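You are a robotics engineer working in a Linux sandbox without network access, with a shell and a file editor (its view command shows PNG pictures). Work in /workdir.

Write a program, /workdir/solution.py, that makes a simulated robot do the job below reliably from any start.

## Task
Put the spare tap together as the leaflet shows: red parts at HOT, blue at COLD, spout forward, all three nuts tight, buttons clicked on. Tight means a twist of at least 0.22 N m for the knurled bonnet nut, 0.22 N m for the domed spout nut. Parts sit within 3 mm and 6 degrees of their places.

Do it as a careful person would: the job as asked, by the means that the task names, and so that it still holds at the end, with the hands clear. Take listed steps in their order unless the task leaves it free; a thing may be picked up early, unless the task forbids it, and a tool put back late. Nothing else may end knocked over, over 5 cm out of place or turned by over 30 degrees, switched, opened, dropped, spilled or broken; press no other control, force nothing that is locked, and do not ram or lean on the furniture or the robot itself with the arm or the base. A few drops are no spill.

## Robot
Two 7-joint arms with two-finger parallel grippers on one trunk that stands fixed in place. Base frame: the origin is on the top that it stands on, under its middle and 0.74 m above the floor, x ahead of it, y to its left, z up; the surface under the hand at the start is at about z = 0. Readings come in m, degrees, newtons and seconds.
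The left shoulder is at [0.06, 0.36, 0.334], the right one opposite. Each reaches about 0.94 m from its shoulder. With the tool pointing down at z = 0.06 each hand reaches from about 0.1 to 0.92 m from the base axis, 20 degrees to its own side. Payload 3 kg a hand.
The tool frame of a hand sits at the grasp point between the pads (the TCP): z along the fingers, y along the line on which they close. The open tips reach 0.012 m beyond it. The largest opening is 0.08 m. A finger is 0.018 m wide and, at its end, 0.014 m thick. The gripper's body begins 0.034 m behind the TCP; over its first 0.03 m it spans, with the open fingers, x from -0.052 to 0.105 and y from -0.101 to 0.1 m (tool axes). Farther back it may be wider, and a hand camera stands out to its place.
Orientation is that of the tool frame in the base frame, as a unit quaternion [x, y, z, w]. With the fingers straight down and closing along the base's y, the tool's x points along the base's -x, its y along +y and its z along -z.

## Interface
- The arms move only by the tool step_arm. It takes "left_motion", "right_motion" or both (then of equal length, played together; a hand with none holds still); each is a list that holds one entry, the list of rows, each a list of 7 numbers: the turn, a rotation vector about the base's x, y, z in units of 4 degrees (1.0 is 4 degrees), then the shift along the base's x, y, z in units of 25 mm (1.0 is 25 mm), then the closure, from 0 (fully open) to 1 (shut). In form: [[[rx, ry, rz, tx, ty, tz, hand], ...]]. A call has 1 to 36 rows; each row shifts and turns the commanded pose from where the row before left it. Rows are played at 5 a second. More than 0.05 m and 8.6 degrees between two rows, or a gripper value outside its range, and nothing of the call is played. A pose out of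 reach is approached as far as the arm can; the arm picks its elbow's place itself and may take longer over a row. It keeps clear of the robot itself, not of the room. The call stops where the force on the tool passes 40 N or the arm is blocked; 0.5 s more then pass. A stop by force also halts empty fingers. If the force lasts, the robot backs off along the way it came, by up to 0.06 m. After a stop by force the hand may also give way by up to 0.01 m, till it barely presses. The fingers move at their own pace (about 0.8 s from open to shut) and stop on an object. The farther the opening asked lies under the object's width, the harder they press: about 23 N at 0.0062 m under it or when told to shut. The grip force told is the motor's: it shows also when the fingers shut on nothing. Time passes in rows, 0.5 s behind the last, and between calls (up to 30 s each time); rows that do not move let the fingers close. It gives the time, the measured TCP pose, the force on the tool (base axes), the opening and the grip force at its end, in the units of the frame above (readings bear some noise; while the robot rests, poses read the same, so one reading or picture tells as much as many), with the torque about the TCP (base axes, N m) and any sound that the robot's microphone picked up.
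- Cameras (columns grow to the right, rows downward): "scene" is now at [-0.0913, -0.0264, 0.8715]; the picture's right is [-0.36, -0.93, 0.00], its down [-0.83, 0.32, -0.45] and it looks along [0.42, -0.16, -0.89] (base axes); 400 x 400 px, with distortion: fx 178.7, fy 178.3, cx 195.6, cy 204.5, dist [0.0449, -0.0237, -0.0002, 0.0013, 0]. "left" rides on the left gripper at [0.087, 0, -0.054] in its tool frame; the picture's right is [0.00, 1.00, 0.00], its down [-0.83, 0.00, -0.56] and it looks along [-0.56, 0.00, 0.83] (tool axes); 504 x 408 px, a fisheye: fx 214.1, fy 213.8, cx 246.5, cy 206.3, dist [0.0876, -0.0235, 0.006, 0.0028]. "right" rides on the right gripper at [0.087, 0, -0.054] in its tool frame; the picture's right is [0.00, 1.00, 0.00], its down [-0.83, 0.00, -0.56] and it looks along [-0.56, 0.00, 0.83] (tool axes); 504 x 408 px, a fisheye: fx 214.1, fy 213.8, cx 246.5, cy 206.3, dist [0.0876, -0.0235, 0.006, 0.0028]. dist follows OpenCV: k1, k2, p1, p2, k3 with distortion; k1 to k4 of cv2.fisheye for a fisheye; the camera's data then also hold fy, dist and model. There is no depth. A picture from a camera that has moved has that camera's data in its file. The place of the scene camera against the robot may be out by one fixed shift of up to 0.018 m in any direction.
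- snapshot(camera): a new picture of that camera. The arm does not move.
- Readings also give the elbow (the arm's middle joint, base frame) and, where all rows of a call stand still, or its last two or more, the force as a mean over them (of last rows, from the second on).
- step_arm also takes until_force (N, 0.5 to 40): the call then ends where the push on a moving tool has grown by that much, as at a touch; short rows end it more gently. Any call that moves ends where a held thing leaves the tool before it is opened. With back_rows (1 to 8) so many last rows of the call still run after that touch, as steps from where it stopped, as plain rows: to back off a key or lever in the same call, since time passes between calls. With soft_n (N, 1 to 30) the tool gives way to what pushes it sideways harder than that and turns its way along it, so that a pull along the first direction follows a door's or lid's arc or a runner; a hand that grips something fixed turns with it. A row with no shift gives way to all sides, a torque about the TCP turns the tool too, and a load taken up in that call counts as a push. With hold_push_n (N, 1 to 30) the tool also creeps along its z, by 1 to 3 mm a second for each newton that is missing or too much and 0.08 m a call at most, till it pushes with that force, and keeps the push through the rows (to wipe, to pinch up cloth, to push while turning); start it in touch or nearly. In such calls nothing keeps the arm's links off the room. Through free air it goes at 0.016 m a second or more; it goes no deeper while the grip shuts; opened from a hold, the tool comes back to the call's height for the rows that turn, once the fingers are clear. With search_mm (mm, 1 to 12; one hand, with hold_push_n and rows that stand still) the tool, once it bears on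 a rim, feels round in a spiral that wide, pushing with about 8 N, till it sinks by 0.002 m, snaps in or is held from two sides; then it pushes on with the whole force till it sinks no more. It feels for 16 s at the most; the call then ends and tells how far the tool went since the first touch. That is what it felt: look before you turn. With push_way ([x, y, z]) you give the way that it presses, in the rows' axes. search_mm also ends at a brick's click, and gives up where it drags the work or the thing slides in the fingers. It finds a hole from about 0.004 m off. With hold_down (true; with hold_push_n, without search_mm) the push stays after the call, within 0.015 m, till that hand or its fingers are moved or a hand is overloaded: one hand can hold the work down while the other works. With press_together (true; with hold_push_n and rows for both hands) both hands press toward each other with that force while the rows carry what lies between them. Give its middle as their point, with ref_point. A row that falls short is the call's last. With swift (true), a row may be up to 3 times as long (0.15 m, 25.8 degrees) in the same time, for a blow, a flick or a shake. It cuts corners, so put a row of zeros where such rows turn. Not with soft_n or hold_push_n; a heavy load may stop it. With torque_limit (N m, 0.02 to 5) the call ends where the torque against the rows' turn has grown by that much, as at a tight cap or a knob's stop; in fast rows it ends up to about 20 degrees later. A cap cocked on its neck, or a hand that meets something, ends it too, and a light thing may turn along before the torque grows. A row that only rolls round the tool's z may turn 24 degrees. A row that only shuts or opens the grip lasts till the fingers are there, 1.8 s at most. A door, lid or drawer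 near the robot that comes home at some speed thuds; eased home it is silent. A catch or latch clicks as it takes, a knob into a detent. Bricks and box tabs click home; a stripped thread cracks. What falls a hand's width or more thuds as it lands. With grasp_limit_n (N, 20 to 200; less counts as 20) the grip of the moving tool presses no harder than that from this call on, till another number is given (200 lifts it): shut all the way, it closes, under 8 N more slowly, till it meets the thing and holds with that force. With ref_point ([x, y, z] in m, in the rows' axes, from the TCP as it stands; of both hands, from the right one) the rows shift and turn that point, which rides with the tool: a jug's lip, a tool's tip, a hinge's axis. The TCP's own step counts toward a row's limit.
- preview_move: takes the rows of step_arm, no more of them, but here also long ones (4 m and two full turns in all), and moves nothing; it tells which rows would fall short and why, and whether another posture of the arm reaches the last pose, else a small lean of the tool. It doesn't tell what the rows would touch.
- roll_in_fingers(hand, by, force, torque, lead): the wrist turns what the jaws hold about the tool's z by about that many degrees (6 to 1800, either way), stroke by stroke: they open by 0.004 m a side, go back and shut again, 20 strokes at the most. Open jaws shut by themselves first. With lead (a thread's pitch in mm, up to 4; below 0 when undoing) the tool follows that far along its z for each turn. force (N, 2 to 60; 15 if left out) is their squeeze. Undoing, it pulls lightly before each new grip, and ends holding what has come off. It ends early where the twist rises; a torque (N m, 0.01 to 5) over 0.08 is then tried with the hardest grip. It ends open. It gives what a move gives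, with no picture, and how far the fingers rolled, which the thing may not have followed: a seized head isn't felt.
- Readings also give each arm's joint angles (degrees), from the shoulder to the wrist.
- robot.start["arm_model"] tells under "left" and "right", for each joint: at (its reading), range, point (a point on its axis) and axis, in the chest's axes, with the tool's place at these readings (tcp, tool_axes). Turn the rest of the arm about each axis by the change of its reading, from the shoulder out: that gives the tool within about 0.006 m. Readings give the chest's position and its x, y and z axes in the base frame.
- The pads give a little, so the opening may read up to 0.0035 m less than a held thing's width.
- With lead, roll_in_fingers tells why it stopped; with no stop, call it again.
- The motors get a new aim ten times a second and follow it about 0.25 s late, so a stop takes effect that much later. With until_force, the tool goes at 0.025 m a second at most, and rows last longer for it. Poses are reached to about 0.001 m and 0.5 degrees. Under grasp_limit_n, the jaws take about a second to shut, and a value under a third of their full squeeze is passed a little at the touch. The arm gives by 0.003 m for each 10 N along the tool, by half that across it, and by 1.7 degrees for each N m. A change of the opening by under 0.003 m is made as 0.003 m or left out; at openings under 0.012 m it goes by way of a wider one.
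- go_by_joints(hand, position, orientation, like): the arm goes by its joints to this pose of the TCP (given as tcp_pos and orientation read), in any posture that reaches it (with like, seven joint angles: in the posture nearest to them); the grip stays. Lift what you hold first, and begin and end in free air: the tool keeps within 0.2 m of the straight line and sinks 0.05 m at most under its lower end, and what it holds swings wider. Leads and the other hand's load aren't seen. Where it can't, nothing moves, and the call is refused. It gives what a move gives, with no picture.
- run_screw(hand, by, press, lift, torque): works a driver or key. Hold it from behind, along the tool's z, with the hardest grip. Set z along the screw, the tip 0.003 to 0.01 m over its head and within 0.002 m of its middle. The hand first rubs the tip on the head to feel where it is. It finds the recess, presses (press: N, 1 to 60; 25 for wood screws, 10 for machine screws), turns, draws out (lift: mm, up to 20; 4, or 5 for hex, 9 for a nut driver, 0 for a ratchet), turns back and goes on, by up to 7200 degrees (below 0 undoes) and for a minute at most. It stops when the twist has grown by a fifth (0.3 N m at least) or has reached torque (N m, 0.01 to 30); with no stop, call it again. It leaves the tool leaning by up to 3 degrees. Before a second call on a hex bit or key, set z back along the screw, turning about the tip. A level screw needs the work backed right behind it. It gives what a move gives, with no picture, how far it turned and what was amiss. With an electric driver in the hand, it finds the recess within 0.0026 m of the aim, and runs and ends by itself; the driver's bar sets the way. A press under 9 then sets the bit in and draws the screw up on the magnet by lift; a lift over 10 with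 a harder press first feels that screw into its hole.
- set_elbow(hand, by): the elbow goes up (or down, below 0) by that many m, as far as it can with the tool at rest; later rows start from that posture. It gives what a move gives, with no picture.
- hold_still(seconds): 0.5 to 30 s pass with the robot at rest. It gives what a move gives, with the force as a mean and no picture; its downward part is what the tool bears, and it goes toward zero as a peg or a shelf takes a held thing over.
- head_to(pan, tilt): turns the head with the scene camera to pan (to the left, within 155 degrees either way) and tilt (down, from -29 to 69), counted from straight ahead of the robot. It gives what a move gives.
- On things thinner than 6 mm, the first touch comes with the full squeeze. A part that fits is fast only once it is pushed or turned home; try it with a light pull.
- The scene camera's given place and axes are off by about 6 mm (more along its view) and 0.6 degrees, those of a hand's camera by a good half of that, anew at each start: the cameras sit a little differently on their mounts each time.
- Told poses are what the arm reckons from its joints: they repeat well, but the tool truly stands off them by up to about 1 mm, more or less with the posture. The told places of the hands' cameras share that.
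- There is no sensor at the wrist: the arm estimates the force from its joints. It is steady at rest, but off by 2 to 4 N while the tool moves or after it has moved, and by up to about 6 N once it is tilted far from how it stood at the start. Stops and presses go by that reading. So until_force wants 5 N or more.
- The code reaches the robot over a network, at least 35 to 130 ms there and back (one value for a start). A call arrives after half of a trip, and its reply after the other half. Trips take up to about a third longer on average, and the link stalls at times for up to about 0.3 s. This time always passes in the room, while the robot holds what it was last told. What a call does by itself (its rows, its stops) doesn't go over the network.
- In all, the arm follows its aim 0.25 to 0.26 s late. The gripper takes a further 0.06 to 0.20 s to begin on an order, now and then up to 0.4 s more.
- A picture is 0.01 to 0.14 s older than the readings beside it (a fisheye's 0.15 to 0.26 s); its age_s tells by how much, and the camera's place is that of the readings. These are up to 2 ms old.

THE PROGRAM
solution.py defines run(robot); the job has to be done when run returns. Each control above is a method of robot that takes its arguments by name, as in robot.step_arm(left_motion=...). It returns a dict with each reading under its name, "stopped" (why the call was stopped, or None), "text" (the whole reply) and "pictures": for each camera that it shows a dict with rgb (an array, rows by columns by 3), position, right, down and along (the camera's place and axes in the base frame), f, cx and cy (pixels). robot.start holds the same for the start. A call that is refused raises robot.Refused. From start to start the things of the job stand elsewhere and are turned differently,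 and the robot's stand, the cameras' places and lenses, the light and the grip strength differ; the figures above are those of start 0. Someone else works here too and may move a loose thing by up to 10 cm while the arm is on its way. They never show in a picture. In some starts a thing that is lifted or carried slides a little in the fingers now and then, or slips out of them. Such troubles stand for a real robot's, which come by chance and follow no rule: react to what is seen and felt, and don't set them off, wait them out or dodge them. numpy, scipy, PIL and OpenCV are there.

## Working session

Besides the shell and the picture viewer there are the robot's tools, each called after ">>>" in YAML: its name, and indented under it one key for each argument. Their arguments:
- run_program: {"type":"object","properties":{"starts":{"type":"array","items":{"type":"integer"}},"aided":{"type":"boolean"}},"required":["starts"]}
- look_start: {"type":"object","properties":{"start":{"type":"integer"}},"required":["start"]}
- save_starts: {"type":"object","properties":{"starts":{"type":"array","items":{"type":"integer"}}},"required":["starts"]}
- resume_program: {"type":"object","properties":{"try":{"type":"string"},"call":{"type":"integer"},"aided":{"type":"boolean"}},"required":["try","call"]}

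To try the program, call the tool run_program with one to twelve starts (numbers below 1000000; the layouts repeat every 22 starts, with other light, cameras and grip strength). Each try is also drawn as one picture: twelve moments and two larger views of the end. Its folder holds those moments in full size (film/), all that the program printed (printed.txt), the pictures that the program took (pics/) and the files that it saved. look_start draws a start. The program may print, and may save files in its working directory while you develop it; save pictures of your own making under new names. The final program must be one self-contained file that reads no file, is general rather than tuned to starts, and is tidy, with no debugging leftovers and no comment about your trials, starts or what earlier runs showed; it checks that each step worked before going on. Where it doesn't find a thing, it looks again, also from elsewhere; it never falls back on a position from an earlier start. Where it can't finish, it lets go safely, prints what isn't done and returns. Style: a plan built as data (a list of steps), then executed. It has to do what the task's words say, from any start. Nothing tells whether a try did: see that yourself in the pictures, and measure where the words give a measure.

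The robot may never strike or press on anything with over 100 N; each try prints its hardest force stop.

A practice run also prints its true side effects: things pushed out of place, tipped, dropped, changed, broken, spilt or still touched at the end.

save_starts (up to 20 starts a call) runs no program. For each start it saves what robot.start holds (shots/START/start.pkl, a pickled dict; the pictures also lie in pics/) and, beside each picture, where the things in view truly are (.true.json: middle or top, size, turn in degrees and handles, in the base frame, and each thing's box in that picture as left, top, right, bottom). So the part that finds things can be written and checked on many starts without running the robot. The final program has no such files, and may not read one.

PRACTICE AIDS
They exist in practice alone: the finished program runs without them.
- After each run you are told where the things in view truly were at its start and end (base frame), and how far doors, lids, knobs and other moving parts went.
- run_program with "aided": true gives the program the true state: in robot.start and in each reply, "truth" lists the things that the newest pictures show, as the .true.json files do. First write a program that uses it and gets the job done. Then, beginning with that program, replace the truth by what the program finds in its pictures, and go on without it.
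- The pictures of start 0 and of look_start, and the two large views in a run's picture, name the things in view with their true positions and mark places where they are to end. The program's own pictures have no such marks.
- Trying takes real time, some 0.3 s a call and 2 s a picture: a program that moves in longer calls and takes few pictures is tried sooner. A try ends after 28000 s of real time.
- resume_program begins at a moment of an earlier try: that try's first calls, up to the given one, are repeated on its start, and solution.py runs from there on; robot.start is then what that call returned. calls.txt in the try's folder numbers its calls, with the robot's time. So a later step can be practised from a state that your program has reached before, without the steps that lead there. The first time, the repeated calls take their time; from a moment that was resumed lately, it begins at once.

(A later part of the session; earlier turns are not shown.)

```bash
cd /workdir; cat src/d_parts.py src/h_bench.py
```

```text
# ---------------------------------------------------------------- the small parts

@dataclass(frozen=True)
class Look:
    """What stands out of a part in a picture: a face, by its tone and that much contrast, and marks.

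    A mark is (tone, height, band of radii, band to compare it with, contrast between the two), in mm.
    crisp is the share of the outline that edges draw in a good picture.
    """
    face: Shape
    tone: object
    contrast: float
    marks: tuple
    crisp: float = 0.28


@dataclass(frozen=True)
class Grip:
    """The fingertips' height over the part's foot, the width there, the squeeze and the most lean."""
    height: float
    width: float
    squeeze: float = 200.0
    lean: float = 30.0


@dataclass(frozen=True, eq=False)
class Kind:
    name: str
    shape: Shape
    grip: Grip
    look: Look
    mouth: float = 0.0      # the radius of the opening under a part that has a right way up, in mm
    lies: tuple = (90,)     # the tilts at which it rests on its side

    @property
    def height(self):
        """At the axis that it stands or turns on."""
        return self.shape.skin[np.linalg.norm(self.shape.skin[:, :2], axis=1) < 0.02, 2].max()

    @property
    def radius(self):
        return max(radius for _, _, radius in self.shape.pieces)


@dataclass(eq=False)
class Sighting:
    kind: Kind
    pose: Pose
    score: float = 1.0
    fallen: bool = False        # a small part that lies on its side or upside down

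    @property
    def width(self):
        return 2 * self.kind.radius if self.fallen else self.kind.grip.width

    @property
    def skin(self):
        return self.pose @ self.kind.shape.skin

    @property
    def core(self):
        """Some points just inside the skin, which nothing touches when the part slides along a thing."""
        shape = self.kind.shape
        return self.pose @ (shape.skin - 2.5 * MM * shape.normals)[::7] + UP * 2 * MM

    @property
    def middle(self):
        return self.pose @ self.kind.shape.skin.mean(0)


def cartridge(name, colour):
    shape = Shape.turned([(0, 14, 8.5), (14, 16.5, 12.1), (16.5, 58.6, 4.4)])
    marks = (colour, 15, (0, 11), (18, 22), 0.6), (colour, 55, (0, 3), (18, 22), 0.5)
    return Kind(name, shape, Grip(0.042, 0.009), Look(shape, colour, 0.4, marks), lies=(61, 100))


def button(name, colour):
    shape = Shape.turned([(0, 9.2, 8.6)])
    return Kind(name, shape, Grip(0.002, 0.018), Look(shape, colour, 0.4, ((colour, 7, (0, 7), (11, 14), 0.6),)), mouth=4.6)


SEAT = Kind("rubber seat", Shape.turned([(0, 11, 8.7)], [(11, 3.8)]), Grip(0.006, 0.0175, squeeze=20),
            Look(Shape.turned([(0, 11, 8.7)]), darkness, 0.3, ((darkness, 8, (3, 8), (11, 15), 0.45),)))
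RED_CARTRIDGE, BLUE_CARTRIDGE = cartridge("red cartridge", red), cartridge("blue cartridge", blue)
BONNET_NUT = Kind("bonnet nut", Shape.turned([(0, 15, 16.8)], [(15, 6.7)]), Grip(0.009, 0.035, lean=0),
                  Look(Shape.turned([(14.5, 15, 16.8)], [(15, 6.7)]), whiteness, 0.3,
                       ((whiteness, 15, (9, 15), (20, 24), 0.45), (whiteness, 15, (8, 11), (0, 4), 0.7))), mouth=13.4)
KNOB = Kind("knob", Shape.turned([(0, 5, 20.4), (5, 29.4, 22.4)], [(31.9, 4.4)]), Grip(0.014, 0.046),
            Look(Shape.turned([(4, 30, 21.5)], [(31.9, 4.4)]), whiteness, 0.07,
                 ((whiteness, 28, (7, 17), (28, 33), 0.15), (whiteness, 32, (6, 12), (0, 2.5), 0.4)), crisp=0.15), mouth=6.4)
RED_BUTTON, BLUE_BUTTON = button("red button", red), button("blue button", blue)
DIVERTER = Kind("diverter", Shape.turned([(0, 21, 7.3), (21, 33, 3.9)]), Grip(0.025, 0.008, lean=21),
                Look(Shape.turned([(2, 21, 7.3)]), goldenness, 0.15,
                     ((goldenness, 17, (3, 7), (12, 16), 0.25), (whiteness, 33, (0, 3), (6, 9), 0.4))))
RING = Kind("bearing ring", Shape.turned([(0, 7, 18.9)], [(0, 13.4), (7, 13.4)]), Grip(0.001, 0.038),
            Look(Shape.turned([(5, 7, 18.9)], [(5, 13.4), (7, 13.4)]), whiteness, 0.3,
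                 ((whiteness, 7, (14.5, 18), (21, 25), 0.45), (whiteness, 7, (14.5, 18), (7, 11), 0.45))))
DOMED_NUT = Kind("domed nut", Shape.turned([(0, 19.5, 19), (19.5, 22, 17.2)]), Grip(0.004, 0.038, lean=0),
                 Look(Shape.turned([(20, 21.5, 17.4)]), whiteness, 0.3,
                      ((whiteness, 22, (0, 6), (22, 26), 0.45), (whiteness, 22, (11, 16), (20, 24), 0.45))), mouth=13.4)
KINDS = (SEAT, RED_CARTRIDGE, BLUE_CARTRIDGE, BONNET_NUT, KNOB, RED_BUTTON, BLUE_BUTTON, DIVERTER, RING, DOMED_NUT)
SURE, LIKELY, FAINT = 0.65, 0.48, 0.22      # scores of sightings


def upright(views):
    """The spread for fitting a thing that stands; several views also tell how far the camera's height is out."""
    return [0.003, 0.003, 0.0012 if len(views) > 1 else FIXED] + [FIXED] * 3


def mark_maps(views, kinds, grid, foot=0.0):
    """For each kind, how well its marks show over each cell, from 0 to 1."""
    def show(layer, marks):
        tones = {tone: tone(layer.rgb) for tone in {mark[0] for mark in marks}}
        return [np.tanh((layer.mean(tones[tone], *vec(*inside) * MM) - layer.mean(tones[tone], *vec(*outside) * MM)) / contrast)
                for tone, _, inside, outside, contrast in marks]
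    every, maps = {mark for kind in kinds for mark in kind.look.marks}, {}
    for height in {mark[1] for mark in every}:
        marks = [mark for mark in every if mark[1] == height]
        shown = fuse(views, grid, foot + height * MM, functools.partial(show, marks=marks), len(marks), 0.018, 0.5)
        maps.update(zip(marks, shown.clip(0)))
    return {kind: np.prod([maps[mark] for mark in kind.look.marks], axis=0) ** (1 / len(kind.look.marks)) for kind in kinds}


def sight(views, kind, pose, reaches):
    """A part drawn onto the edges near this pose, scored by how well its outline shows."""
    look = kind.look
    fitted, share = fit_pose(views, kind.shape, pose, upright(views), reaches)
    score = silhouette(views, look.face, fitted, look.tone, look.contrast)[0] * ramp(share, 0.05, look.crisp)
    return Sighting(kind, Pose(vec(*fitted.p[:2], pose.p[2])), float(score))


def overlap(one, other):
    return length((one.pose.p - other.pose.p)[:2]) < 0.8 * (one.kind.radius + other.kind.radius)


def sight_parts(views, grid, known):
    """The small parts that stand on the table, outside the known cells; the best seen first."""
    found = []
    for kind, marks in mark_maps(views, KINDS, grid).items():
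        for score, xy in grid.peaks(marks * ~known, 0.012, 0.4)[:8]:
            near = nearest_views(views, vec(*xy, 0), 4)
            if near:
                found.append(sight(near, kind, Pose(vec(*xy, 0)), (3, 2, 1.5)))
                found[-1].score *= score
    kept = []
    for seen in sorted(found, key=lambda seen: -seen.score):
        if seen.score > FAINT and not any(overlap(seen, other) for other in kept):
            kept.append(seen)
    return kept


def settled(kind, R):
    """A part's pose on the table in this orientation, with its middle over the origin."""
    skin = kind.shape.skin @ R.T
    return Pose(-vec(*skin[:, :2].mean(0), skin[:, 2].min()), R)


def level_shifts(reach, step=0.6 * MM):
    steps = np.arange(-reach, reach + step / 2, step)
    return np.array([(x, y, 0) for x in steps for y in steps if np.hypot(x, y) <= reach])


def sight_again(views, seen, reach=0.006):
    """A part's exact place, near where it was seen."""
    look, shifts = seen.kind.look, level_shifts(reach)
    pose = seen.pose + shifts[silhouette(views, look.face, seen.pose, look.tone, look.contrast, shifts).argmax()]
    return sight(views, seen.kind, pose, (2.5, 2, 1.5))


# ---------------------------------------------------------------- what is where

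TAP_BODY = ((-47, -136, 0), (47, 136, 30)), ((-31, -130, 0), (31, 130, 50)), ((-12, -160, 0), (12, 160, 8))
WALL_AND_SHELF = ((284, -700, 0), (400, 800, 900)), ((45, -700, 0), (284, -530, 900))      # from the tap
ROBOT_POST = ((-120, -33, 0), (83, 33, 110)), ((-40, -40, 0), (26, 40, 900)), ((-40, -56, 0), (40, 56, 50))
ARM_FLANGE = (((-100, -98, 0), (25, 98, 22)),)
ARM_BASE = Shape.turned([(0, 140, 76), (140, 420, 64)])
GRAZE = -0.002      # a last resort, for a hand that feels its way
MARGINS = (GRAZE, 0.0, 0.002, 0.005, 0.010)
BLOCKED = -1.0
HAND_BODY = np.concatenate([box_points(*box, 8 * MM) for box in hand_boxes(0)[:-6]])
WRIST = 0.062 * unit(box_points((-1, -1, -1), (1, 1, 1), 0.25))


def block_tops(frame, boxes):
    return frame @ np.concatenate([box_points(vec(*low[:2], high[2]) * MM, vec(*high) * MM, 1.4 * MM)
                                   for low, high in boxes])


def stamped(heights, *clouds):
    heights = heights.astype(np.float32)
    for points in clouds:
        np.maximum.at(heights, TABLE.cells(points), points[:, 2])
    return heights


@functools.lru_cache(maxsize=64)
def finger_points(opening):
    return np.concatenate([box_points(*box, 4 * MM) for box in hand_boxes(opening)[-6:]])


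def hands_gap(one, other):
    """The room between two hands at these poses, with their jaws half open."""
    boxes = hand_boxes(0.048)
    points = other.local(one @ np.concatenate([HAND_BODY, finger_points(0.048)]))
    points = points[points[:, 2] > -0.13, None]
    return float(np.linalg.norm(np.maximum(boxes[:, 0] - points, points - boxes[:, 1]).clip(0), axis=-1).min(initial=1.0))


class Relief:
    """A height map of what the hands have to keep clear of."""

    def __init__(self, heights):
        heights = cv2.morphologyEx(heights, cv2.MORPH_CLOSE, disc(1))
        self.grown = {}
        for margin in MARGINS:
            grown = (cv2.dilate if margin > 0 else cv2.erode)(heights, disc(round(abs(margin) / TABLE.cell)))
            self.grown[margin] = np.where(grown > 0, grown + margin, -MM)

    def room(self, points):
        """The widest of the margins by which these points stay clear, or BLOCKED."""
        cells, heights = np.ravel_multi_index(TABLE.cells(points), TABLE.shape), points[:, 2]
        return next((margin for margin in MARGINS[::-1] if (heights > self.grown[margin].take(cells)).all()), BLOCKED)

    def body_room(self, arm, pose):
        points = np.concatenate([pose @ HAND_BODY, arm.wrist(pose) + WRIST])
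        return self.room(points) if points[:, 2].min() > 0.005 else BLOCKED


class Bench:
    """What is known about the table: the fixed things, the loose parts and what is on the tap."""

    def __init__(self, tap, arms, views):
        self.tap = tap
        self.loose, self.fitted = [], []
        self.inspected = []     # places that were looked at from close by
        self.shown = np.zeros(TABLE.shape, np.float32)      # the worth of the best view of each cell
        bases = [Pose(arm.shoulder * (1, 1, 0)) for arm in arms]
        self.fixtures = stamped(np.zeros(TABLE.shape), block_tops(tap, TAP_BODY), block_tops(Pose(np.zeros(3)), ROBOT_POST),
                                *(block_tops(base, ARM_FLANGE) for base in bases), *(base @ ARM_BASE.skin for base in bases))
        self.fixtures = stamped(np.maximum(self.fixtures, leaflet_heights(views, TABLE, TABLE.xy[..., 0] < tap.p[0] + 0.045)),
                                block_tops(Pose(tap.p), WALL_AND_SHELF))
        self.clutter = np.zeros(TABLE.shape)
        self.top = np.zeros(TABLE.shape, bool)      # where the table is known to be, as things stand round it

    def take_stock(self, views):
        """Find the boards, the spout and the small parts."""
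        self.screen(views)
        for boxes in (CARTRIDGE_HOLDER, SPOUT_REST):
            frame = find_board(views, TABLE, boxes, self.covered(TABLE))
            if frame:
                self.fixtures = stamped(self.fixtures, block_tops(frame, boxes))
        self.clutter = clutter(views, TABLE)
        self.note_spout(views, TABLE)
        self.note_parts(views, TABLE)
        standing = [seen.pose.p for seen in self.loose if seen.score > SURE and seen.kind not in (SEAT, SPOUT)]
        standing = np.concatenate([np.stack(TABLE.cells(np.reshape(standing, (-1, 3))), 1),
                                   np.argwhere((self.fixtures > 0) & (TABLE.xy[..., 0] < self.tap.p[0] + 0.05))])
        hull = cv2.convexHull(standing[:, ::-1].astype(np.int32))
        self.top = cv2.dilate(cv2.fillConvexPoly(np.zeros(TABLE.shape, np.uint8), hull, 1), disc(15)) > 0

    def screen(self, views):
        """Tell the views which cells of the table the fixed things hide from them."""
        heights = stamped(self.fixtures, self.tap @ TAP_BRASS.skin, *(seen.skin for seen in self.fitted))
        points = TABLE.at_height(0.014)
        for view in views:
            rays = points[1::3, 1::3] + np.multiply.outer(np.linspace(0.1, 1, 24) ** 2, view.pose.p - points[1::3, 1::3])
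            in_sight = (rays[..., 2] > heights[TABLE.cells(rays)]).all(0)
            view.in_sight = cv2.resize(np.uint8(in_sight), TABLE.shape[::-1], interpolation=cv2.INTER_NEAREST) > 0
            self.shown = np.maximum(self.shown, np.float32(view.worth(points) * view.shows(points)))

    def blind_spot(self):
        """The open place round the tap that the pictures have shown worst."""
        x, y = np.moveaxis(TABLE.xy - self.tap.p[:2], -1, 0)
        unknown = (cv2.dilate(self.fixtures, disc(5)) == 0) & (np.hypot(x, y) < 0.47) & (y > -0.3) & (TABLE.xy[..., 0] > 0.04)
        for place in self.inspected:
            unknown &= np.linalg.norm(TABLE.xy - place[:2], axis=-1) > 0.07
        worth = cv2.blur(np.minimum(cv2.dilate(self.shown, disc(4)), 6), (21, 21))
        return vec(*TABLE.xy.reshape(-1, 2)[np.where(unknown, worth, np.inf).argmin()], 0)

    def covered(self, grid, *more):
        """The cells of a grid that fixed things, and these clouds of points, cover."""
        return cv2.dilate(stamped(self.fixtures, *more), disc(2))[TABLE.cells(grid.xy)] > 0

    def was_inspected(self, seen):
        return any(length((seen.middle - place)[:2]) < 0.05 for place in self.inspected)

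    def believed(self):
        """The sightings but for those doubtful ones that had a close look or may be a piece of the spout."""
        def in_the_spout(seen):
            return any(other.kind is SPOUT and SPOUT_SHAPE.distance(other.pose.local(seen.core)).min() < 0 for other in self.loose)
        return [seen for seen in self.loose
                if seen.score > LIKELY or seen.kind is SPOUT or not (self.was_inspected(seen) or in_the_spout(seen))]

    def sightings(self, kind):
        """Those that may be a part of this kind, the likeliest first; the tap's own parts lie near it."""
        found = [seen for seen in self.believed() if seen.kind is kind]
        return sorted(found, key=lambda seen: -seen.score * ramp(length(seen.middle - self.tap.p), 0.9, 0.4))

    def note_spout(self, views, grid, last=None):
        seen = find_spout(views, grid, self.fixtures, last)
        if seen:
            self.loose = [other for other in self.loose if other.kind is not SPOUT] + [seen]
        return seen

    def note_parts(self, views, grid):
        """Add what these views show to what is known; gives what they show."""
        spout = [seen.skin for seen in self.sightings(SPOUT)]
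        found = sight_parts(views, grid, self.covered(grid, *spout))
        for seen in found:
            rivals = [other for other in self.loose if other.kind is not SPOUT and overlap(seen, other)]
            if all(seen.score > other.score for other in rivals):
                self.loose = [other for other in self.loose if other not in rivals] + [seen]
        return found

    def forget(self, seen):
        self.loose = [other for other in self.loose if other is not seen]

    def relief(self, without=(), bare_port=None, coming=()):
        """Everything that is there or coming, but for some sightings and for what stands on one port."""
        clouds = [seen.skin for seen in self.believed() if seen not in without]
        for points in (self.tap @ TAP_BRASS.skin, *(seen.skin for seen in (*self.fitted, *coming) if seen not in without)):
            if bare_port:
                points = points[np.linalg.norm((points - self.tap @ PORTS[bare_port])[:, :2], axis=1) > 0.026]
            clouds.append(points)
        return Relief(stamped(self.fixtures, *clouds))
```

```bash
cd /workdir; cat src/g_arm.py src/i_scout.py
```

```text
# ---------------------------------------------------------------- arms

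FULL_OPENING = 0.08
WRIST_BACK, WRIST_ASIDE = 0.207, 0.088      # the wrist's centre from the TCP
WRIST_REACH = (0.215, 0.712)                # of the wrist's centre from the shoulder
TWIST_RANGE = 150.0                         # either side of the middle
TUCKED = 0.36                               # from the shoulder, for a swing round it


def straight(start, goal, stride=0.03, swing=7.5):
    """Poses on the straight way to the goal, a row apart."""
    spin = Rotation.from_matrix(goal.R @ start.R.T).as_rotvec()
    count = max(1, int(np.ceil(max(length(goal.p - start.p) / stride, np.degrees(length(spin)) / swing))))
    return [start.nudged(np.concatenate([goal.p - start.p, spin]) * k / count) for k in range(1, count + 1)]


def camera_at(place, orientation):
    """The tool's pose that puts its camera at this place."""
    return Pose(place - orientation @ CAMERA_MOUNT.p, orientation)


class Arm:
    """One arm: its readings, its reach, its moves and its camera."""

    def __init__(self, robot, side):
        self.robot, self.side = robot, side
        self.sign = 1 if side == "left" else -1
        self.shoulder = np.array(robot.start["chest position"]) + robot.start["arm_model"][side]["point"][0]
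        self.twist_middle = -45.0 * self.sign
        self.parking = self.from_polar((60 * self.sign, TUCKED, 0.36, 0, 0, 0))
        self.correction, self.gain = np.zeros(6), np.ones(3)
        self.closure = 0.0
        self.held = None        # a sighting in the tool's frame
        self.snags = []         # poses that the hand was kept from reaching, each with a cost for trying it again
        self.heard = ""
        self._read(robot.start)

    def _read(self, reply):
        def value(name):
            return np.array(reply[f"{self.side}_{name}"], float)
        self.pose = Pose(value("tcp_pos"), Rotation.from_quat(value("orientation")).as_matrix())
        self.force, self.opening, self.elbow = value("wrist_force"), float(value("opening")), value("elbow")
        self.heard += "".join(line for line in reply.get("text", "").splitlines() if line.startswith("heard"))
        return reply.get("stopped")

    # Poses about the shoulder: azimuth, radius, height, lean (two numbers) and twist.

    def polar(self, pose):
        offset = pose.p - self.shoulder
        azimuth = bearing(offset)
        local = turn("z", -azimuth) @ pose.R @ pointing_down()
        lean = unit(cross(UP, local[:, 2])) * angle_between(UP, local[:, 2])
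        twist = bearing((Rotation.from_rotvec(-lean, degrees=True).as_matrix() @ local)[:, 0])
        twist = self.twist_middle + wrap(twist - self.twist_middle)
        return vec(azimuth, length(offset[:2]), pose.p[2], lean[0], lean[1], twist)

    def from_polar(self, polar):
        azimuth, radius, height, lean_x, lean_y, twist = polar
        place = self.shoulder * (1, 1, 0) + turn("z", azimuth) @ vec(radius, 0, height)
        lean = Rotation.from_rotvec([lean_x, lean_y, 0], degrees=True).as_matrix()
        return Pose(place, turn("z", azimuth) @ lean @ pointing_down(twist))

    def twist(self, pose):
        """The wrist's twist from the middle of its range."""
        return self.polar(pose)[5] - self.twist_middle

    def wrist(self, pose):
        """Where the wrist's centre is when the tool has this pose."""
        along = pose.R[:, 2]
        flange = pose.p - WRIST_BACK * along
        outward = unit((flange - self.shoulder) * (1, 1, 0))
        return flange - WRIST_ASIDE * unit(cross(along, cross(UP, outward)))

    def spare_reach(self, pose):
        span = length(self.wrist(pose) - self.shoulder)
        return min(span - WRIST_REACH[0], WRIST_REACH[1] - span)

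    def reaches(self, pose):
        return self.spare_reach(pose) > 0 and abs(self.twist(pose)) < TWIST_RANGE

    def within_reach(self, pose):
        """The pose, moved toward or away from the shoulder as far as the reach needs."""
        outward = unit((pose.p - self.shoulder) * (1, 1, 0))
        shifts = sorted(np.arange(-0.3, 0.3, 0.005), key=abs)
        return next((pose + outward * s for s in shifts if self.spare_reach(pose + outward * s) > 0.012), pose)

    def tucked(self, pose):
        """The pose, drawn in toward the shoulder."""
        offset = (pose.p - self.shoulder) * (1, 1, 0)
        return self.within_reach(pose + unit(offset) * min(TUCKED - length(offset), 0))

    def arc(self, start, goal):
        """A way round the shoulder that keeps the wrist's twist within its range."""
        a, b = self.polar(start), self.polar(goal)
        change = b - a
        shift = np.hypot(np.radians(change[0]) * max(a[1], b[1]), length(change[1:3]))
        lean = np.radians(length(a[3:5]) + length(b[3:5]))
        swing = abs(change[0] + change[5]) + length(change[3:5]) + abs(change[0]) * lean
        count = max(1, int(np.ceil(max(shift / 0.04, swing / 7.8))))
        return [self.from_polar(a + change * k / count) for k in range(1, count + 1)]

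    # Moves

    def _motion(self, poses):
        rows, last = [], self.pose
        for pose in poses:
            spin = Rotation.from_matrix(pose.R @ last.R.T).as_rotvec(degrees=True)
            rows.append([*map(float, spin / 4), *map(float, (pose.p - last.p) / 0.025), self.closure])
            last = pose
        return {f"{self.side}_motion": [rows]}

    def can_follow(self, poses):
        samples = poses[::-1][::len(poses) // 30 + 1][::-1]
        return "would fall short" not in self.robot.preview_move(**self._motion(samples))["text"]

    def play(self, poses, give=1.0, **options):
        """Lead the tool through these poses; gives the reason if the move was stopped.

        While the readings agree with the commanded pose, that pose is the steadier of the two and is kept.
        give widens that agreement for moves in which the work bends the arm.
        """
        for first in range(0, len(poses), 36):
            rows = poses[first:first + 36]
            if first and length(rows[0].p - self.pose.p) > 0.048:
                return "it fell short of its way"
            start, aim = self.pose, rows[-1]
            stopped = self._read(self.robot.step_arm(**self._motion(rows), **options))
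            if stopped:
                way = unit(aim.p - start.p)
                aim, give = Pose(start.p + way * ((self.pose.p - start.p) @ way), aim.R), 1.0
            if length(self.pose.p - aim.p) < 1.3 * MM * give and angle_apart(self.pose.R, aim.R) < 0.6 * give:
                self.pose = aim
            if stopped:
                return stopped
        return None

    def follow(self, poses):
        stopped = self.play(list(poses) + [poses[-1]])
        if stopped:
            raise Trouble(f"the {self.side} arm was stopped: {stopped}")
        if length(self.pose.p - poses[-1].p) > 0.012:
            raise Trouble(f"the {self.side} arm fell short of its aim")

    def move(self, goal, stride=0.03):
        self.follow(straight(self.pose, goal, stride))

    def raise_elbow(self):
        """With the elbow swung out the tool stands well off its told place, so the elbow is kept up."""
        across = unit(cross(UP, self.wrist(self.pose) - self.shoulder))
        for _ in range(2):
            if abs((self.elbow - self.shoulder) @ across) > 0.04:
                self._read(self.robot.set_elbow(hand=self.side, by=0.3))

    def feel(self, goal, force, stride):
        """Move slowly until something resists with this force; tells whether it did."""
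        return self.play(straight(self.pose, goal, stride), until_force=force) is not None

    def set_opening(self, opening, **options):
        self.closure = float(np.clip(1 - opening / FULL_OPENING, 0, 1))
        self.play([self.pose], give=4, **options)

    def grips(self):
        """Whether the jaws are shut on something as wide as the part that they are to hold."""
        return self.closure == 1 and max(self.held.kind.grip.width - 0.0055, 0.004) < self.opening < self.held.width + 0.002

    def look(self):
        self.play([self.pose])
        picture = self.robot.snapshot(camera=self.side)["pictures"][self.side]
        return View(picture, self.pose.p, self.opening, self.correction, self.gain)


# ---------------------------------------------------------------- moving about and looking

SWEEPS = {  # camera places and attitudes (x, y, z, yaw, pitch) that cover the table
    "left": ((0.44, 0.2, 0.36, 0, 20), (0.28, 0.2, 0.3, -20, 30), (0.13, 0.12, 0.3, -60, 30), (0.29, 0.02, 0.3, -30, 25)),
    "right": ((0.44, 0.02, 0.36, 20, 20), (0.44, -0.18, 0.36, 10, 20), (0.3, -0.16, 0.3, 20, 25), (0.15, -0.16, 0.3, 60, 30),
              (0.44, -0.38, 0.36, 0, 20), (0.26, -0.36, 0.3, 0, 32), (0.2, -0.58, 0.3, -40, 30)),
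}


class Scout:
    """Takes the arms over the table and keeps the bench's record up to date."""

    def __init__(self, robot):
        self.robot = robot
        self.arms = [Arm(robot, "left"), Arm(robot, "right")]
        self.bench = self.worker = self.helper = None
        self.assembled = []     # the parts as they are to end

    @staticmethod
    def is_clear(arm, poses, relief, margin):
        """Whether the hand and what it holds have this much room at all these poses."""
        ahead = finger_points(round(arm.opening if arm.held else FULL_OPENING * (1 - arm.closure), 3))
        if arm.held:
            ahead = np.concatenate([ahead, arm.held.skin[::3]])
        return all(relief.body_room(arm, pose) >= margin and relief.room(pose @ ahead) >= margin for pose in poses)

    def way(self, arm, goal, relief):
        """Poses that lead up, over and down to the goal, clear of everything; or None."""
        def climb(pose, height):
            return [arm.within_reach(pose + UP * rise) for rise in np.arange(0, max(height - pose.p[2], MM), 0.025)]

        def clear(poses, margin):
            return self.is_clear(arm, poses, relief, margin)
        direct = straight(arm.pose, goal)
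        if len(direct) <= 4 and clear(direct, 0.005) and abs(arm.twist(goal) - arm.twist(arm.pose)) < 60:
            return direct
        for margin, tuck, height in [*itertools.product([0.010], (False, True), (0.19, 0.25, 0.31, 0.37, 0.43)),
                                     *itertools.product([0.0], (False, True), [0.34])]:
            up, down = climb(arm.pose, height), climb(goal, height)[::-1]
            stops = [up[-1], arm.tucked(up[-1]), arm.tucked(down[0]), down[0]] if tuck else [up[-1], down[0]]
            over = [arm.within_reach(pose) for a, b in zip(stops, stops[1:]) for pose in arm.arc(a, b)]
            if clear(over, margin) and clear(down[:-1], 0.0 if margin else GRAZE):
                corners = [arm.pose, *up[1:], *over, *down[1:-1], goal]
                return [pose for a, b in zip(corners, corners[1:]) for pose in straight(a, b, 0.046, 8.4)]
        return None

    def route(self, arm, goal, relief=None, onward=()):
        """A clear way to the goal that the arm can follow, and from there on to these poses; or None."""
        path = self.way(arm, goal, relief or self.bench.relief())
        return path if path and arm.can_follow([*path, *onward]) else None

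    def park(self, arm):
        if length(arm.pose.p - arm.parking.p) > 0.02 and not self.try_go(arm, arm.parking, alone=False):
            raise Trouble(f"the {arm.side} arm finds no clear way back")

    def other(self, arm):
        return self.arms[1 - self.arms.index(arm)]

    def try_go(self, arm, goal, relief=None, onward=(), alone=True):
        """Travel to the goal if there is a route to it; the other arm first gets out of the way."""
        if alone:
            self.park(self.other(arm))
        path = self.route(arm, goal, relief, onward)
        if path:
            arm.follow(path)
            arm.raise_elbow()
        return bool(path)

    def sweep(self, shift=(0, 0, 0)):
        """Pictures of the whole table, by arm, taken from above everything that stands on it."""
        views = {}
        for arm in self.arms:
            arm.closure = 0.0
            arm.move(arm.within_reach(arm.pose + UP * max(0.36 - arm.pose.p[2], 0)))
            arm.move(arm.tucked(arm.pose))
        for arm in self.arms[::-1]:
            arm.follow(arm.arc(arm.pose, arm.parking))
        for arm in self.arms:
            views[arm] = []
            for *place, yaw, pitch in SWEEPS[arm.side]:
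                goal = camera_at(vec(*place) + shift, pointing_down(yaw, pitch))
                arm.follow(arm.arc(arm.pose, arm.within_reach(goal)))
                arm.raise_elbow()
                views[arm].append(arm.look())
            arm.move(arm.tucked(arm.pose))
            arm.follow(arm.arc(arm.pose, arm.parking))
        return views

    def survey(self):
        """Find the tap, calibrate both cameras on it and take stock of the table."""
        for shift in ((0, 0, 0), (-0.04, 0.05, 0.04)):
            views = self.sweep(shift)
            everything = [view for arm in self.arms for view in views[arm]]
            tap = find_tap(everything)
            if tap:
                break
        else:
            raise Trouble("the tap is nowhere to be seen")
        self.worker, self.helper = sorted(self.arms, key=lambda arm: length(arm.shoulder - tap.p))
        for arm in self.arms:
            arm.gain = white_balance(views[arm], tap)
            for view in views[arm]:
                view.balance(arm.gain)
        self.bench = Bench(tap, self.arms, everything)
        close = {arm: self.round_the_tap(arm) for arm in (self.helper, self.worker)}
        for arm, doubt in ((self.worker, 0.005), (self.helper, 0.0003)):
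            arm.correction, tap, share = calibrate(close[arm] + nearest_views(views[arm], tap.p, 3), tap, doubt)
            if arm is self.worker and share < 0.15:
                raise Trouble("the tap's ports do not show clearly enough")
            for view in views[arm] + close[arm]:
                view.correct(arm.correction)
            if arm is self.worker:
                self.bench = Bench(tap, self.arms, everything)
        beyond = self.peek(tap @ vec(0, -0.26, 0), 180)
        self.bench.take_stock(everything + close[self.worker] + [beyond] * bool(beyond))

    def round_the_tap(self, arm):
        """Pictures of the tap's ports from all sides."""
        views = []
        stops = (("hot", -135), ("post", -80), ("cold", -25), ("post", 25), ("hot", 80), ("cold", 135))
        for port, twist in stops if arm is self.worker else stops[::2]:
            place = self.bench.tap @ (PORTS[port] * (1, 1, 0) + UP * 0.16)
            yaw = bearing(place - arm.shoulder) + arm.twist_middle + twist
            if self.try_go(arm, arm.within_reach(Pose(place, pointing_down(yaw)))):
                views.append(arm.look())
        return views

    def peek(self, point, heading, aside=0.07):
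        """A picture of this point from a hand's height, from the side that the heading names; or None."""
        place = point * (1, 1, 0) + turn("z", heading) @ vec(aside, 0, 0.24)
        relief = self.bench.relief()
        for arm in (self.worker, self.helper):
            if arm.held:
                continue
            arm.closure = 0.0
            poses = [camera_at(place, pointing_down(yaw, pitch)) for yaw in range(0, 360, 30) for pitch in (10, 25, 40)]
            poses = [pose for pose in poses if arm.reaches(pose) and relief.body_room(arm, pose) >= 0.01]
            poses.sort(key=lambda pose: angle_between((pose @ CAMERA_MOUNT).R[:, 2], point - place)
                       + 0.15 * abs(arm.twist(pose) - arm.twist(arm.pose)))
            if any(self.try_go(arm, pose, relief) for pose in poses[:3]):
                return arm.look()
        return None

    def scan(self, point, first_heading=0):
        """Pictures of this point from three sides; the parts that they show are noted."""
        views = [view for k in range(3) for view in [self.peek(point, first_heading + 120 * k)] if view]
        self.bench.inspected.append(point)
        self.bench.screen(views)
        self.bench.note_parts(views, Grid.around(point, 0.17, TABLE.cell))
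        return views

    def look_twice(self, arm, point, relief):
        """Pictures of this point from straight above, if there is room for that, and from where the hand is."""
        start = arm.pose
        shift = (point - (start @ CAMERA_MOUNT).p) * (1, 1, 0)
        for share, rise in itertools.product((1.0, 0.6), (0.02, 0.05, 0.08)) if length(shift) > 0.025 else ():
            raised = start + UP * rise
            path = straight(start, raised) + straight(raised, raised + share * shift)
            if all(map(arm.reaches, path)) and self.is_clear(arm, path, relief, 0.005) and arm.can_follow(path):
                arm.follow(path)
                view = arm.look()
                arm.follow(path[-2::-1] + [start])
                return [view, arm.look()]
        return [arm.look()]
```

```bash
cd /workdir; cat src/b_view.py src/b_wfit.py
```

```text
# ---------------------------------------------------------------- pictures

CAMERA_MOUNT = Pose(vec(0.087, 0, -0.0534), np.array([[0, -0.8268, -0.5625], [1, 0, 0], [0, -0.5625, 0.8268]]))
FIELD_OF_VIEW = 1.10    # radians from the optical axis


def hand_boxes(opening):
    """The hand as boxes in the tool frame: (low corner, high corner)."""
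    gap = opening / 2 / MM
    boxes = [((-23, -103, -70), (23, 103, -34)), ((-32, -103, -108), (32, 103, -60)),
             ((-54, -18, -80), (-28, 18, -42)), ((72, -15, -83), (108, 15, -46)),
             ((28, -6, -100), (75, 6, -66)), ((-47, -47, -215), (47, 47, -108)),
             ((-25, -92, -152), (25, 92, -108))]
    for near, far, low, high, half in ((0, 15, -8, 12, 9.5), (4, 21, -18, -6, 10), (10, 27, -34, -16, 11)):
        boxes.append(((-half, gap + near, low), (half, gap + far, high)))
        boxes.append(((-half, -gap - far, low), (half, -gap - near, high)))
    return np.array(boxes, float) * MM


def box_points(low, high, spacing):
    axes = [np.linspace(a, b, int(np.ceil((b - a) / spacing)) + 1) for a, b in zip(low, high)]
    grid = np.stack(np.meshgrid(*axes, indexing="ij"), -1)
    skin = np.ones(grid.shape[:3], bool)
    skin[1:-1, 1:-1, 1:-1] = False
    return grid[skin]


def disc(radius):
    return cv2.getStructuringElement(cv2.MORPH_ELLIPSE, (2 * radius + 1,) * 2)


def look_up(image, pixels):
    """Bilinear samples of an image at pixel positions of any shape."""
    flat = np.asarray(pixels, np.float32).reshape(-1, 2)
    count = len(flat)
    flat = np.pad(flat, ((0, -count % 256 + 256), (0, 0))).reshape(-1, 256, 2)
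    out = cv2.remap(image, flat, None, cv2.INTER_LINEAR)
    return out.reshape((-1,) + image.shape[2:])[:count].reshape(np.shape(pixels)[:-1] + image.shape[2:])


def edge_grain(rgb, scale):
    """Edges of either polarity as cosine and sine of twice their normal's angle from the rows' direction."""
    tone = np.log(rgb + 20)
    dx, dy = (cv2.Sobel(tone, cv2.CV_32F, *order, scale=0.125 * scale) for order in ((0, 1), (1, 0)))
    strength = (dx * dx + dy * dy).sum(-1) + 0.04 ** 2
    return (dx * dx - dy * dy).sum(-1) / strength, 2 * (dx * dy).sum(-1) / strength


class View:
    """A hand camera's picture with its fisheye lens and its place."""

    def __init__(self, picture, tool_place, opening, correction, gain):
        axes = np.array([picture[k] for k in ("right", "down", "along")], float).T
        self.tool = Pose(tool_place, axes @ CAMERA_MOUNT.R.T)
        self.told = self.tool @ CAMERA_MOUNT
        self.focus = vec(picture["f"], picture["fy"])
        self.middle = vec(picture["cx"], picture["cy"])
        self.lens = np.append(np.array(picture["dist"], float)[::-1], 1.0)
        self.raw = cv2.GaussianBlur(np.asarray(picture["rgb"], np.float32), (0, 0), 0.6)
        self.balance(gain)
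        self.correct(correction)
        self._find_free_pixels(opening)
        self.in_sight = np.ones(TABLE.shape, bool)      # the cells that nothing is known to hide

    def balance(self, gain):
        self.rgb = self.raw * np.asarray(gain, np.float32)

    def correct(self, correction):
        """Apply the camera's offset from its told place, given in its own frame."""
        self.pose = self.told @ Pose(np.zeros(3)).nudged(correction)

    def from_the_tool(self):
        """The same view with the tool's frame for its base, as it sees what the hand holds."""
        view = copy.copy(self)
        view.pose = self.tool.inverse() @ self.pose
        return view

    def _pixels(self, q):
        radial = np.hypot(q[..., 0], q[..., 1]) + 1e-12
        theta = np.minimum(np.arctan2(radial, q[..., 2]), 1.5)
        scale = theta * np.polyval(self.lens, theta * theta) / radial
        return self.middle + self.focus * q[..., :2] * scale[..., None]

    def project(self, points):
        return self._pixels(self.pose.local(points))

    def _find_free_pixels(self, opening):
        """Free is 1 where the picture shows the room, 0 on the hand and outside the lens."""
        free = np.zeros(self.rgb.shape[:2], np.uint8)
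        radius = self.focus[0] * FIELD_OF_VIEW * np.polyval(self.lens, FIELD_OF_VIEW ** 2)
        cv2.circle(free, tuple(int(v) for v in self.middle), int(radius), 1, -1)
        free[:2] = free[-2:] = free[:, :2] = free[:, -2:] = 0
        self.free = free.astype(np.float32)
        boxes = hand_boxes(opening)
        self.blank(self.tool @ np.concatenate([box_points(*box, 3 * MM) for box in (*boxes[:2], *boxes[-6:])]))

    def blank(self, points):
        """Ignore what lies behind these points."""
        cover = np.zeros(self.free.shape, np.uint8)
        u, v = np.rint(self.project(points)).astype(int).T
        inside = (u >= 0) & (u < cover.shape[1]) & (v >= 0) & (v < cover.shape[0])
        cover[v[inside], u[inside]] = 1
        self.free[cv2.erode(cv2.dilate(cover, disc(8)), disc(5)) > 0] = 0

    def colours(self, points):
        """The colours at these points, and whether the picture shows them."""
        pixels = self.project(points)
        return look_up(self.rgb, pixels), look_up(self.free, pixels) > 0.99

    def worth(self, points):
        """A weight that is high where the view is near and steep."""
        sight = self.pose.p - points
        return np.maximum(sight[..., 2], 0) ** 3 / np.square(sight).sum(-1) ** 2.5

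    def shows(self, points):
        """Whether the picture shows what stands on the table at these points."""
        return self.colours(points)[1] & self.in_sight[TABLE.cells(points)]


def nearest_views(views, point, count):
    """The views that show this point, the closest first."""
    showing = [view for view in views if view.shows(np.array([point]))[0]]
    return sorted(showing, key=lambda view: length(view.pose.p - point))[:count]


class Grid:
    """Cells over a rectangle of the table; rows run along x, columns along y."""

    def __init__(self, low, high, cell):
        self.low, self.cell = np.array(low[:2], float), cell
        self.xy = np.stack(np.meshgrid(np.arange(low[0], high[0], cell), np.arange(low[1], high[1], cell),
                                       indexing="ij"), -1)
        self.shape = self.xy.shape[:2]

    @classmethod
    def around(cls, centre, reach, cell):
        return cls(np.array(centre[:2]) - reach, np.array(centre[:2]) + reach, cell)

    def at_height(self, z):
        return np.dstack([self.xy, np.full(self.shape, z)])

    def cells(self, points):
        """Indices of the cells under these points; the nearest cell for a point outside."""
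        index = np.rint((points[..., :2] - self.low) / self.cell).astype(int)
        return index[..., 0].clip(0, self.shape[0] - 1), index[..., 1].clip(0, self.shape[1] - 1)

    def read(self, image, points):
        return look_up(np.asarray(image, np.float32), ((points[..., :2] - self.low) / self.cell)[..., ::-1])

    def peaks(self, score, apart, least):
        """Local maxima as (score, xy), the best first."""
        top = (score == ndimage.maximum_filter(score, int(apart / self.cell) * 2 + 1)) & (score > least)
        return sorted(((float(score[i, j]), self.xy[i, j]) for i, j in np.argwhere(top)), key=lambda t: -t[0])


TABLE = Grid((-0.04, -0.78), (0.76, 0.38), 2 * MM)


def ramp(value, zero, one):
    return np.clip((value - zero) / (one - zero), 0, 1)


def brass(rgb):
    r, g, b = np.moveaxis(rgb, -1, 0) + 10
    return ramp(g / b, 1.25, 2.1) * ramp(g / r, 0.55, 0.68) * ramp(g / r, 1.1, 0.95)


def red(rgb):
    r, g, b = np.moveaxis(rgb, -1, 0) + 6
    return ramp(r / np.maximum(g, b), 1.3, 2.1) * ramp(b / g, 0.55, 0.75)


def blue(rgb):
    r, g, b = np.moveaxis(rgb, -1, 0) + 6
    return ramp(b / r, 1.35, 2.0) * ramp(b / g, 1.15, 1.5)


def yellowness(rgb):
    return (rgb[..., 0] + rgb[..., 1]) / 2 - rgb[..., 2]


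def goldenness(rgb):
    return np.log((np.minimum(rgb[..., 0], rgb[..., 1]) + 10) / (rgb[..., 2] + 10))


def whiteness(rgb):
    return np.log(np.minimum(np.minimum(rgb[..., 0], rgb[..., 1]), rgb[..., 2]) + 20)


def brightness(rgb):
    return np.log(rgb.max(-1) + 20)


def darkness(rgb):
    """Black is darker than any dim colour."""
    r, g, b = np.moveaxis(rgb, -1, 0) + 10
    most = np.maximum(np.maximum(r, g), b)
    return np.minimum(np.minimum(r, g), b) / most - np.log(most)


@functools.lru_cache(maxsize=None)
def band(inner, outer, cell):
    """A kernel that takes the mean between two radii, and the bearing of each of its cells."""
    steps = np.arange(-int(outer / cell) - 1, int(outer / cell) + 2) * cell
    x, y = np.meshgrid(steps, steps, indexing="ij")
    kernel = ramp(np.hypot(x, y), inner - cell / 2, inner + cell / 2) * ramp(np.hypot(x, y), outer + cell / 2, outer - cell / 2)
    return (kernel / kernel.sum()).astype(np.float32), np.arctan2(y, x).astype(np.float32)


class Layer:
    """One view laid flat on level points, with evidence for circles and colours in it."""

    def __init__(self, view, points, cell):
        self.cell = cell
        self.rgb, self.shown = view.colours(points)

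    def edge(self):
        return edge_grain(self.rgb, MM / self.cell)

    def mean(self, image, inner, outer):
        return cv2.filter2D(np.asarray(image, np.float32), -1, band(inner, outer, self.cell)[0])

    def circle(self, radius):
        """How much of a circle of this radius about each cell is drawn by edges."""
        kernel, angle = band(radius - 0.7 * MM, radius + 0.7 * MM, self.cell)
        return sum(cv2.filter2D(part, -1, kernel * wave(2 * angle)) for part, wave in zip(self.edge, (np.cos, np.sin)))


def fuse(views, grid, z, measure, count=1, margin=0.0, doubt=0.2, screened=True):
    """The mean of the maps that measure makes of each view's layer at this height."""
    points = grid.at_height(z).astype(np.float32)
    total, weights = np.zeros((count,) + grid.shape, np.float32), np.full(grid.shape, doubt, np.float32)
    for view in views:
        useful = np.argwhere(view.colours(points[::8, ::8])[1] & (view.worth(points[::8, ::8]) > 0.7)) * 8
        if len(useful):
            window = tuple(slice(max(low - 12, 0), high + 12) for low, high in zip(useful.min(0), useful.max(0)))
            layer = Layer(view, points[window], grid.cell)
            weight = view.worth(points[window]) * cv2.erode(layer.shown.astype(np.uint8), disc(int(margin / grid.cell)))
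            if screened:
                weight *= view.in_sight[TABLE.cells(points[window])]
            total[:, window[0], window[1]] += weight * measure(layer)
            weights[window] += weight
    return total / weights


class Turned:
    """A grid's maps turned so that their rows run along a heading, where strips are quickly summed."""

    def __init__(self, grid, heading):
        self.grid, self.side = grid, int(np.hypot(*grid.shape))
        R = turn("z", -heading)[:2, :2]
        self.matrix = np.column_stack([R, vec(*grid.shape[::-1]) / 2 - R @ vec(self.side, self.side) / 2])

    def of(self, image):
        return cv2.warpAffine(image, self.matrix, (self.side,) * 2, flags=cv2.INTER_LINEAR | cv2.WARP_INVERSE_MAP)

    def back(self, image):
        return cv2.warpAffine(image, self.matrix, self.grid.shape[::-1])

    def strip(self, image, half, offset=(0, 0)):
        """The mean over a rectangle of these half sides (along, across), so far from each cell."""
        size = [2 * int(side / self.grid.cell) + 1 for side in half[::-1]]
        return np.roll(cv2.blur(image, size), [-round(shift / self.grid.cell) for shift in offset], (0, 1))


# ---------------------------------------------------------------- shapes and their outlines

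def spokes(axis, radius, spacing):
    """Unit vectors round an axis, about one spacing apart at this radius."""
    u = unit(cross(axis, vec(0.3, 0.5, 0.8)))
    angles = np.linspace(0, 2 * np.pi, max(8, int(2 * np.pi * radius / spacing)), endpoint=False)
    return np.outer(np.cos(angles), u) + np.outer(np.sin(angles), cross(axis, u))


def midpoints(span, spacing):
    count = max(1, round(span / spacing))
    return (np.arange(count) + 0.5) / count


class Shape:
    """A rigid thing made of round pieces, each (one end, other end, radius), with rims of holes."""

    def __init__(self, pieces, holes=()):
        self.pieces = [(vec(*a) * MM, vec(*b) * MM, r * MM) for a, b, r in pieces]
        self.holes = [(vec(*centre) * MM, r * MM) for centre, r in holes]
        self.skin, self.normals, self.owner = self._surface(2.5 * MM)

    @classmethod
    def turned(cls, steps, holes=()):
        """A part turned about z: steps are (low, high, radius) and holes (height, radius), in mm."""
        return cls([((0, 0, low), (0, 0, high), r) for low, high, r in steps], [((0, 0, z), r) for z, r in holes])

    def _surface(self, spacing):
        """Points on the outer surface, with their normals and the piece that each lies on."""
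        points, normals, owner = [], [], []
        for index, (a, b, radius) in enumerate(self.pieces):
            axis = unit(b - a)
            bands = [(a + t * (b - a), radius, None) for t in midpoints(length(b - a), spacing)]
            for end, outward in ((a, -axis), (b, axis)):
                bore = max([r for centre, r in self.holes if length(centre - end) < MM], default=0.0)
                bands += [(end, bore + t * (radius - bore), outward) for t in midpoints(radius - bore, spacing)]
            for centre, r, outward in bands:
                radial = spokes(axis, r, spacing)
                points.append(centre + r * radial)
                normals.append(radial if outward is None else np.tile(outward, (len(radial), 1)))
                owner.append(np.full(len(radial), index))
        points, normals, owner = map(np.concatenate, (points, normals, owner))
        outer = self.distance(points + 0.5 * MM * normals) > 0
        return points[outer], normals[outer], owner[outer]

    def distance(self, points):
        """Of points from the shape, with its holes filled; below 0 inside."""
        nearest = np.inf
        for a, b, radius in self.pieces:
            axis = unit(b - a)
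            along = (points - a) @ axis
            across = np.linalg.norm(points - a - along[..., None] * axis, axis=-1)
            nearest = np.minimum(nearest, np.maximum(across - radius, np.maximum(-along, along - length(b - a))))
        return nearest

    def hides(self, eye, points, grow=-0.3 * MM, beyond=1.0):
        """Whether the line of sight from the eye to each point passes through the shape."""
        hidden = np.zeros(len(points), bool)
        sight = points - eye
        for a, b, radius in self.pieces:
            axis = unit(b - a)
            along, start = sight @ axis + 1e-12, (eye - a) @ axis
            across, offset = sight - np.outer(along, axis), eye - a - start * axis
            square = (across * across).sum(1) + 1e-12
            middle = -(across @ offset) / square
            spread = middle ** 2 - (offset @ offset - (radius + grow) ** 2) / square
            half = np.sqrt(np.maximum(spread, 0))
            ends = np.sort([(-grow - start) / along, (length(b - a) + grow - start) / along], axis=0)
            hidden |= (spread > 0) & (np.maximum(middle - half, ends[0]) < np.minimum(np.minimum(middle + half, ends[1]), beyond))
        return hidden

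    def outline(self, eye, spacing=1.5 * MM, creases=True):
        """Visible edge points as seen from the eye (own frame), with their outward normals."""
        points, normals, is_hole = [], [], []

        def rim(centre, axis, radius, outward, hole):
            radial = spokes(axis, radius, spacing)
            normal = unit(cross(cross(axis, radial), centre + radius * radial - eye))
            points.append(centre + radius * radial)
            normals.append(normal * np.sign((normal * (-radial if hole else radial + outward)).sum(1, keepdims=True)))
            is_hole.append(np.full(len(radial), hole))

        for a, b, radius in self.pieces:
            axis = unit(b - a)
            rim(a, axis, radius, -axis, False)
            rim(b, axis, radius, axis, False)
            toward = eye - a - (eye - a) @ axis * axis
            if length(toward) > 1.2 * radius:
                cosine = radius / length(toward)
                steps = np.linspace(0, 1, int(length(b - a) / spacing) + 2)[1:-1, None]
                for side in (1, -1):
                    normal = cosine * unit(toward) + side * np.sqrt(1 - cosine ** 2) * cross(axis, unit(toward))
                    points.append(a + steps * (b - a) + radius * normal)
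                    normals.append(np.tile(normal, (len(steps), 1)))
                    is_hole.append(np.zeros(len(steps), bool))
        for centre, radius in self.holes:
            rim(centre, UP, radius, 0, True)
        points, normals, is_hole = map(np.concatenate, (points, normals, is_hole))
        through = is_hole & (len(self.holes) == 2)
        for centre, radius in self.holes:
            crossing = eye + (points - eye) * ((centre[2] - eye[2]) / (points[:, 2:] - eye[2] + 1e-12))
            through &= np.linalg.norm(crossing[:, :2], axis=1) < radius + 0.01 * MM
        keep = through | ~self.hides(eye, points)
        if not creases:
            keep &= is_hole | ~self.hides(eye, points + 0.6 * MM * normals, 0, 9.0)
        return points[keep], normals[keep]


@dataclass
class Edges:
    """Outline points of a shape and where one view shows edges for them."""
    view: View
    points: np.ndarray
    normals: np.ndarray
    found: np.ndarray
    weights: np.ndarray

    def misses(self, pose):
        """Distances in pixels between the outline at this pose and the edges."""
        return ((self.view.project(pose @ self.points) - self.found) * self.normals).sum(1)


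def drawn_outline(view, shape, pose, spacing, creases):
    """A shape's visible outline: its points, their pixels and their outward normals in the picture."""
    eye = pose.local(view.pose.p)
    points, outward = shape.outline(eye, spacing, creases)
    pixels = view.project(pose @ points)
    along = cross(outward, unit(points - eye))
    normals = unit(view.project(pose @ (points + 0.2 * MM * along)) - pixels)[:, ::-1] * (1, -1)
    normals *= np.sign(((view.project(pose @ (points + 0.2 * MM * outward)) - pixels) * normals).sum(1))[:, None]
    return points, pixels, normals


def find_edges(view, shape, pose, reach, creases=True, spacing=1.5 * MM, tone=None, lowest=-1.0):
    """The strongest edge within reach (pixels) across each visible outline point from the lowest height up."""
    points, pixels, normals = drawn_outline(view, shape, pose, spacing, creases)
    tangents = normals[:, ::-1] * (1, -1)
    offsets = np.arange(-reach - 1, reach + 1.01, 0.5)
    line = pixels[:, None] + offsets[:, None] * normals[:, None]
    shown = (look_up(view.free, line).min(1) > 0.99) & (points[:, 2] >= lowest)
    profile = sum(look_up(view.rgb, line + side * tangents[:, None]) for side in (-1, 0, 1)) / 3
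    if tone is None:
        slope = np.linalg.norm(profile[:, 2:] - profile[:, :-2], axis=-1)
    else:
        slope = np.maximum(tone(profile[:, :-2]) - tone(profile[:, 2:]), 0)
    offsets = offsets[1:-1]
    peak = (slope * np.exp(-0.5 * (offsets / reach) ** 2))[:, 1:-1].argmax(1) + 1
    before, top, after = (slope[np.arange(len(peak)), peak + k] for k in (-1, 0, 1))
    shift = offsets[peak] + 0.5 * np.clip(0.5 * (after - before) / np.maximum(2 * top - before - after, 1e-3), -1, 1)
    weights = top / (top + 12) * (top >= np.maximum(before, after))
    return Edges(view, *(a[shown] for a in (points, normals, pixels + shift[:, None] * normals, weights)))


def silhouette(views, shape, pose, tone, contrast, shifts=((0, 0, 0),)):
    """The share of a shape's silhouette along which the tone falls off, or any colour changes, for each shift of the pose."""
    total, count = 0.0, 8.0
    for view in views:
        points, _, normals = drawn_outline(view, shape, pose, 2 * MM, False)
        pixels = view.project(pose @ points + np.asarray(shifts)[:, None])
        inside, outside = (look_up(view.rgb, pixels + side * normals) for side in (-1.5, 1.5))
        step = tone(inside) - tone(outside) if tone else np.sqrt(np.linalg.norm(inside - outside, axis=-1))
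        shown = look_up(view.free, pixels + 1.5 * normals) > 0.99
        total = total + (shown * np.clip(step / contrast, -0.3, 1)).sum(1)
        count = count + shown.sum(1)
    return total / count


def robust_fit(misses, weights, spread, tolerance):
    """Parameters, each expected within its spread of zero, that make the misses small."""
    spread = np.asarray(spread, float)
    x = np.zeros(len(spread))
    base = misses(x)
    slopes = np.stack([(misses(spread * unit_step * 0.01) - base) / 0.01 for unit_step in np.eye(len(spread))], 1)
    for _ in range(8):
        trust = weights / (1 + ((base + slopes @ x) / tolerance) ** 2) / tolerance ** 2
        x = -np.linalg.solve(slopes.T @ (slopes * trust[:, None]) + np.eye(len(x)), slopes.T @ (trust * base))
    return x * spread


def fit_pose(views, shape, pose, spread, reaches=(4, 2.5, 1.5, 1.5), about=None, **options):
    """Draw the shape's outline onto the edges of the views; gives the pose and the share that fits.

    The spread is along and about the axes of the frame named by about, else the base's at the shape's origin.
    """
    def changed(change):
        frame = about or Pose(pose.p)
        return frame @ Pose(np.zeros(3)).nudged(change) @ frame.inverse() @ pose
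    for reach in reaches:
        edges = [find_edges(view, shape, pose, reach, **options) for view in views]
        weights = np.concatenate([e.weights for e in edges])
        if len(weights) < 12:
            return pose, 0.0

        def misses(change):
            return np.concatenate([e.misses(changed(change)) for e in edges])
        change = robust_fit(misses, weights, spread, reach / 3)
        share = float(np.mean(weights * (np.abs(misses(change)) < 0.8)))
        pose = changed(change)
    return pose, share
```

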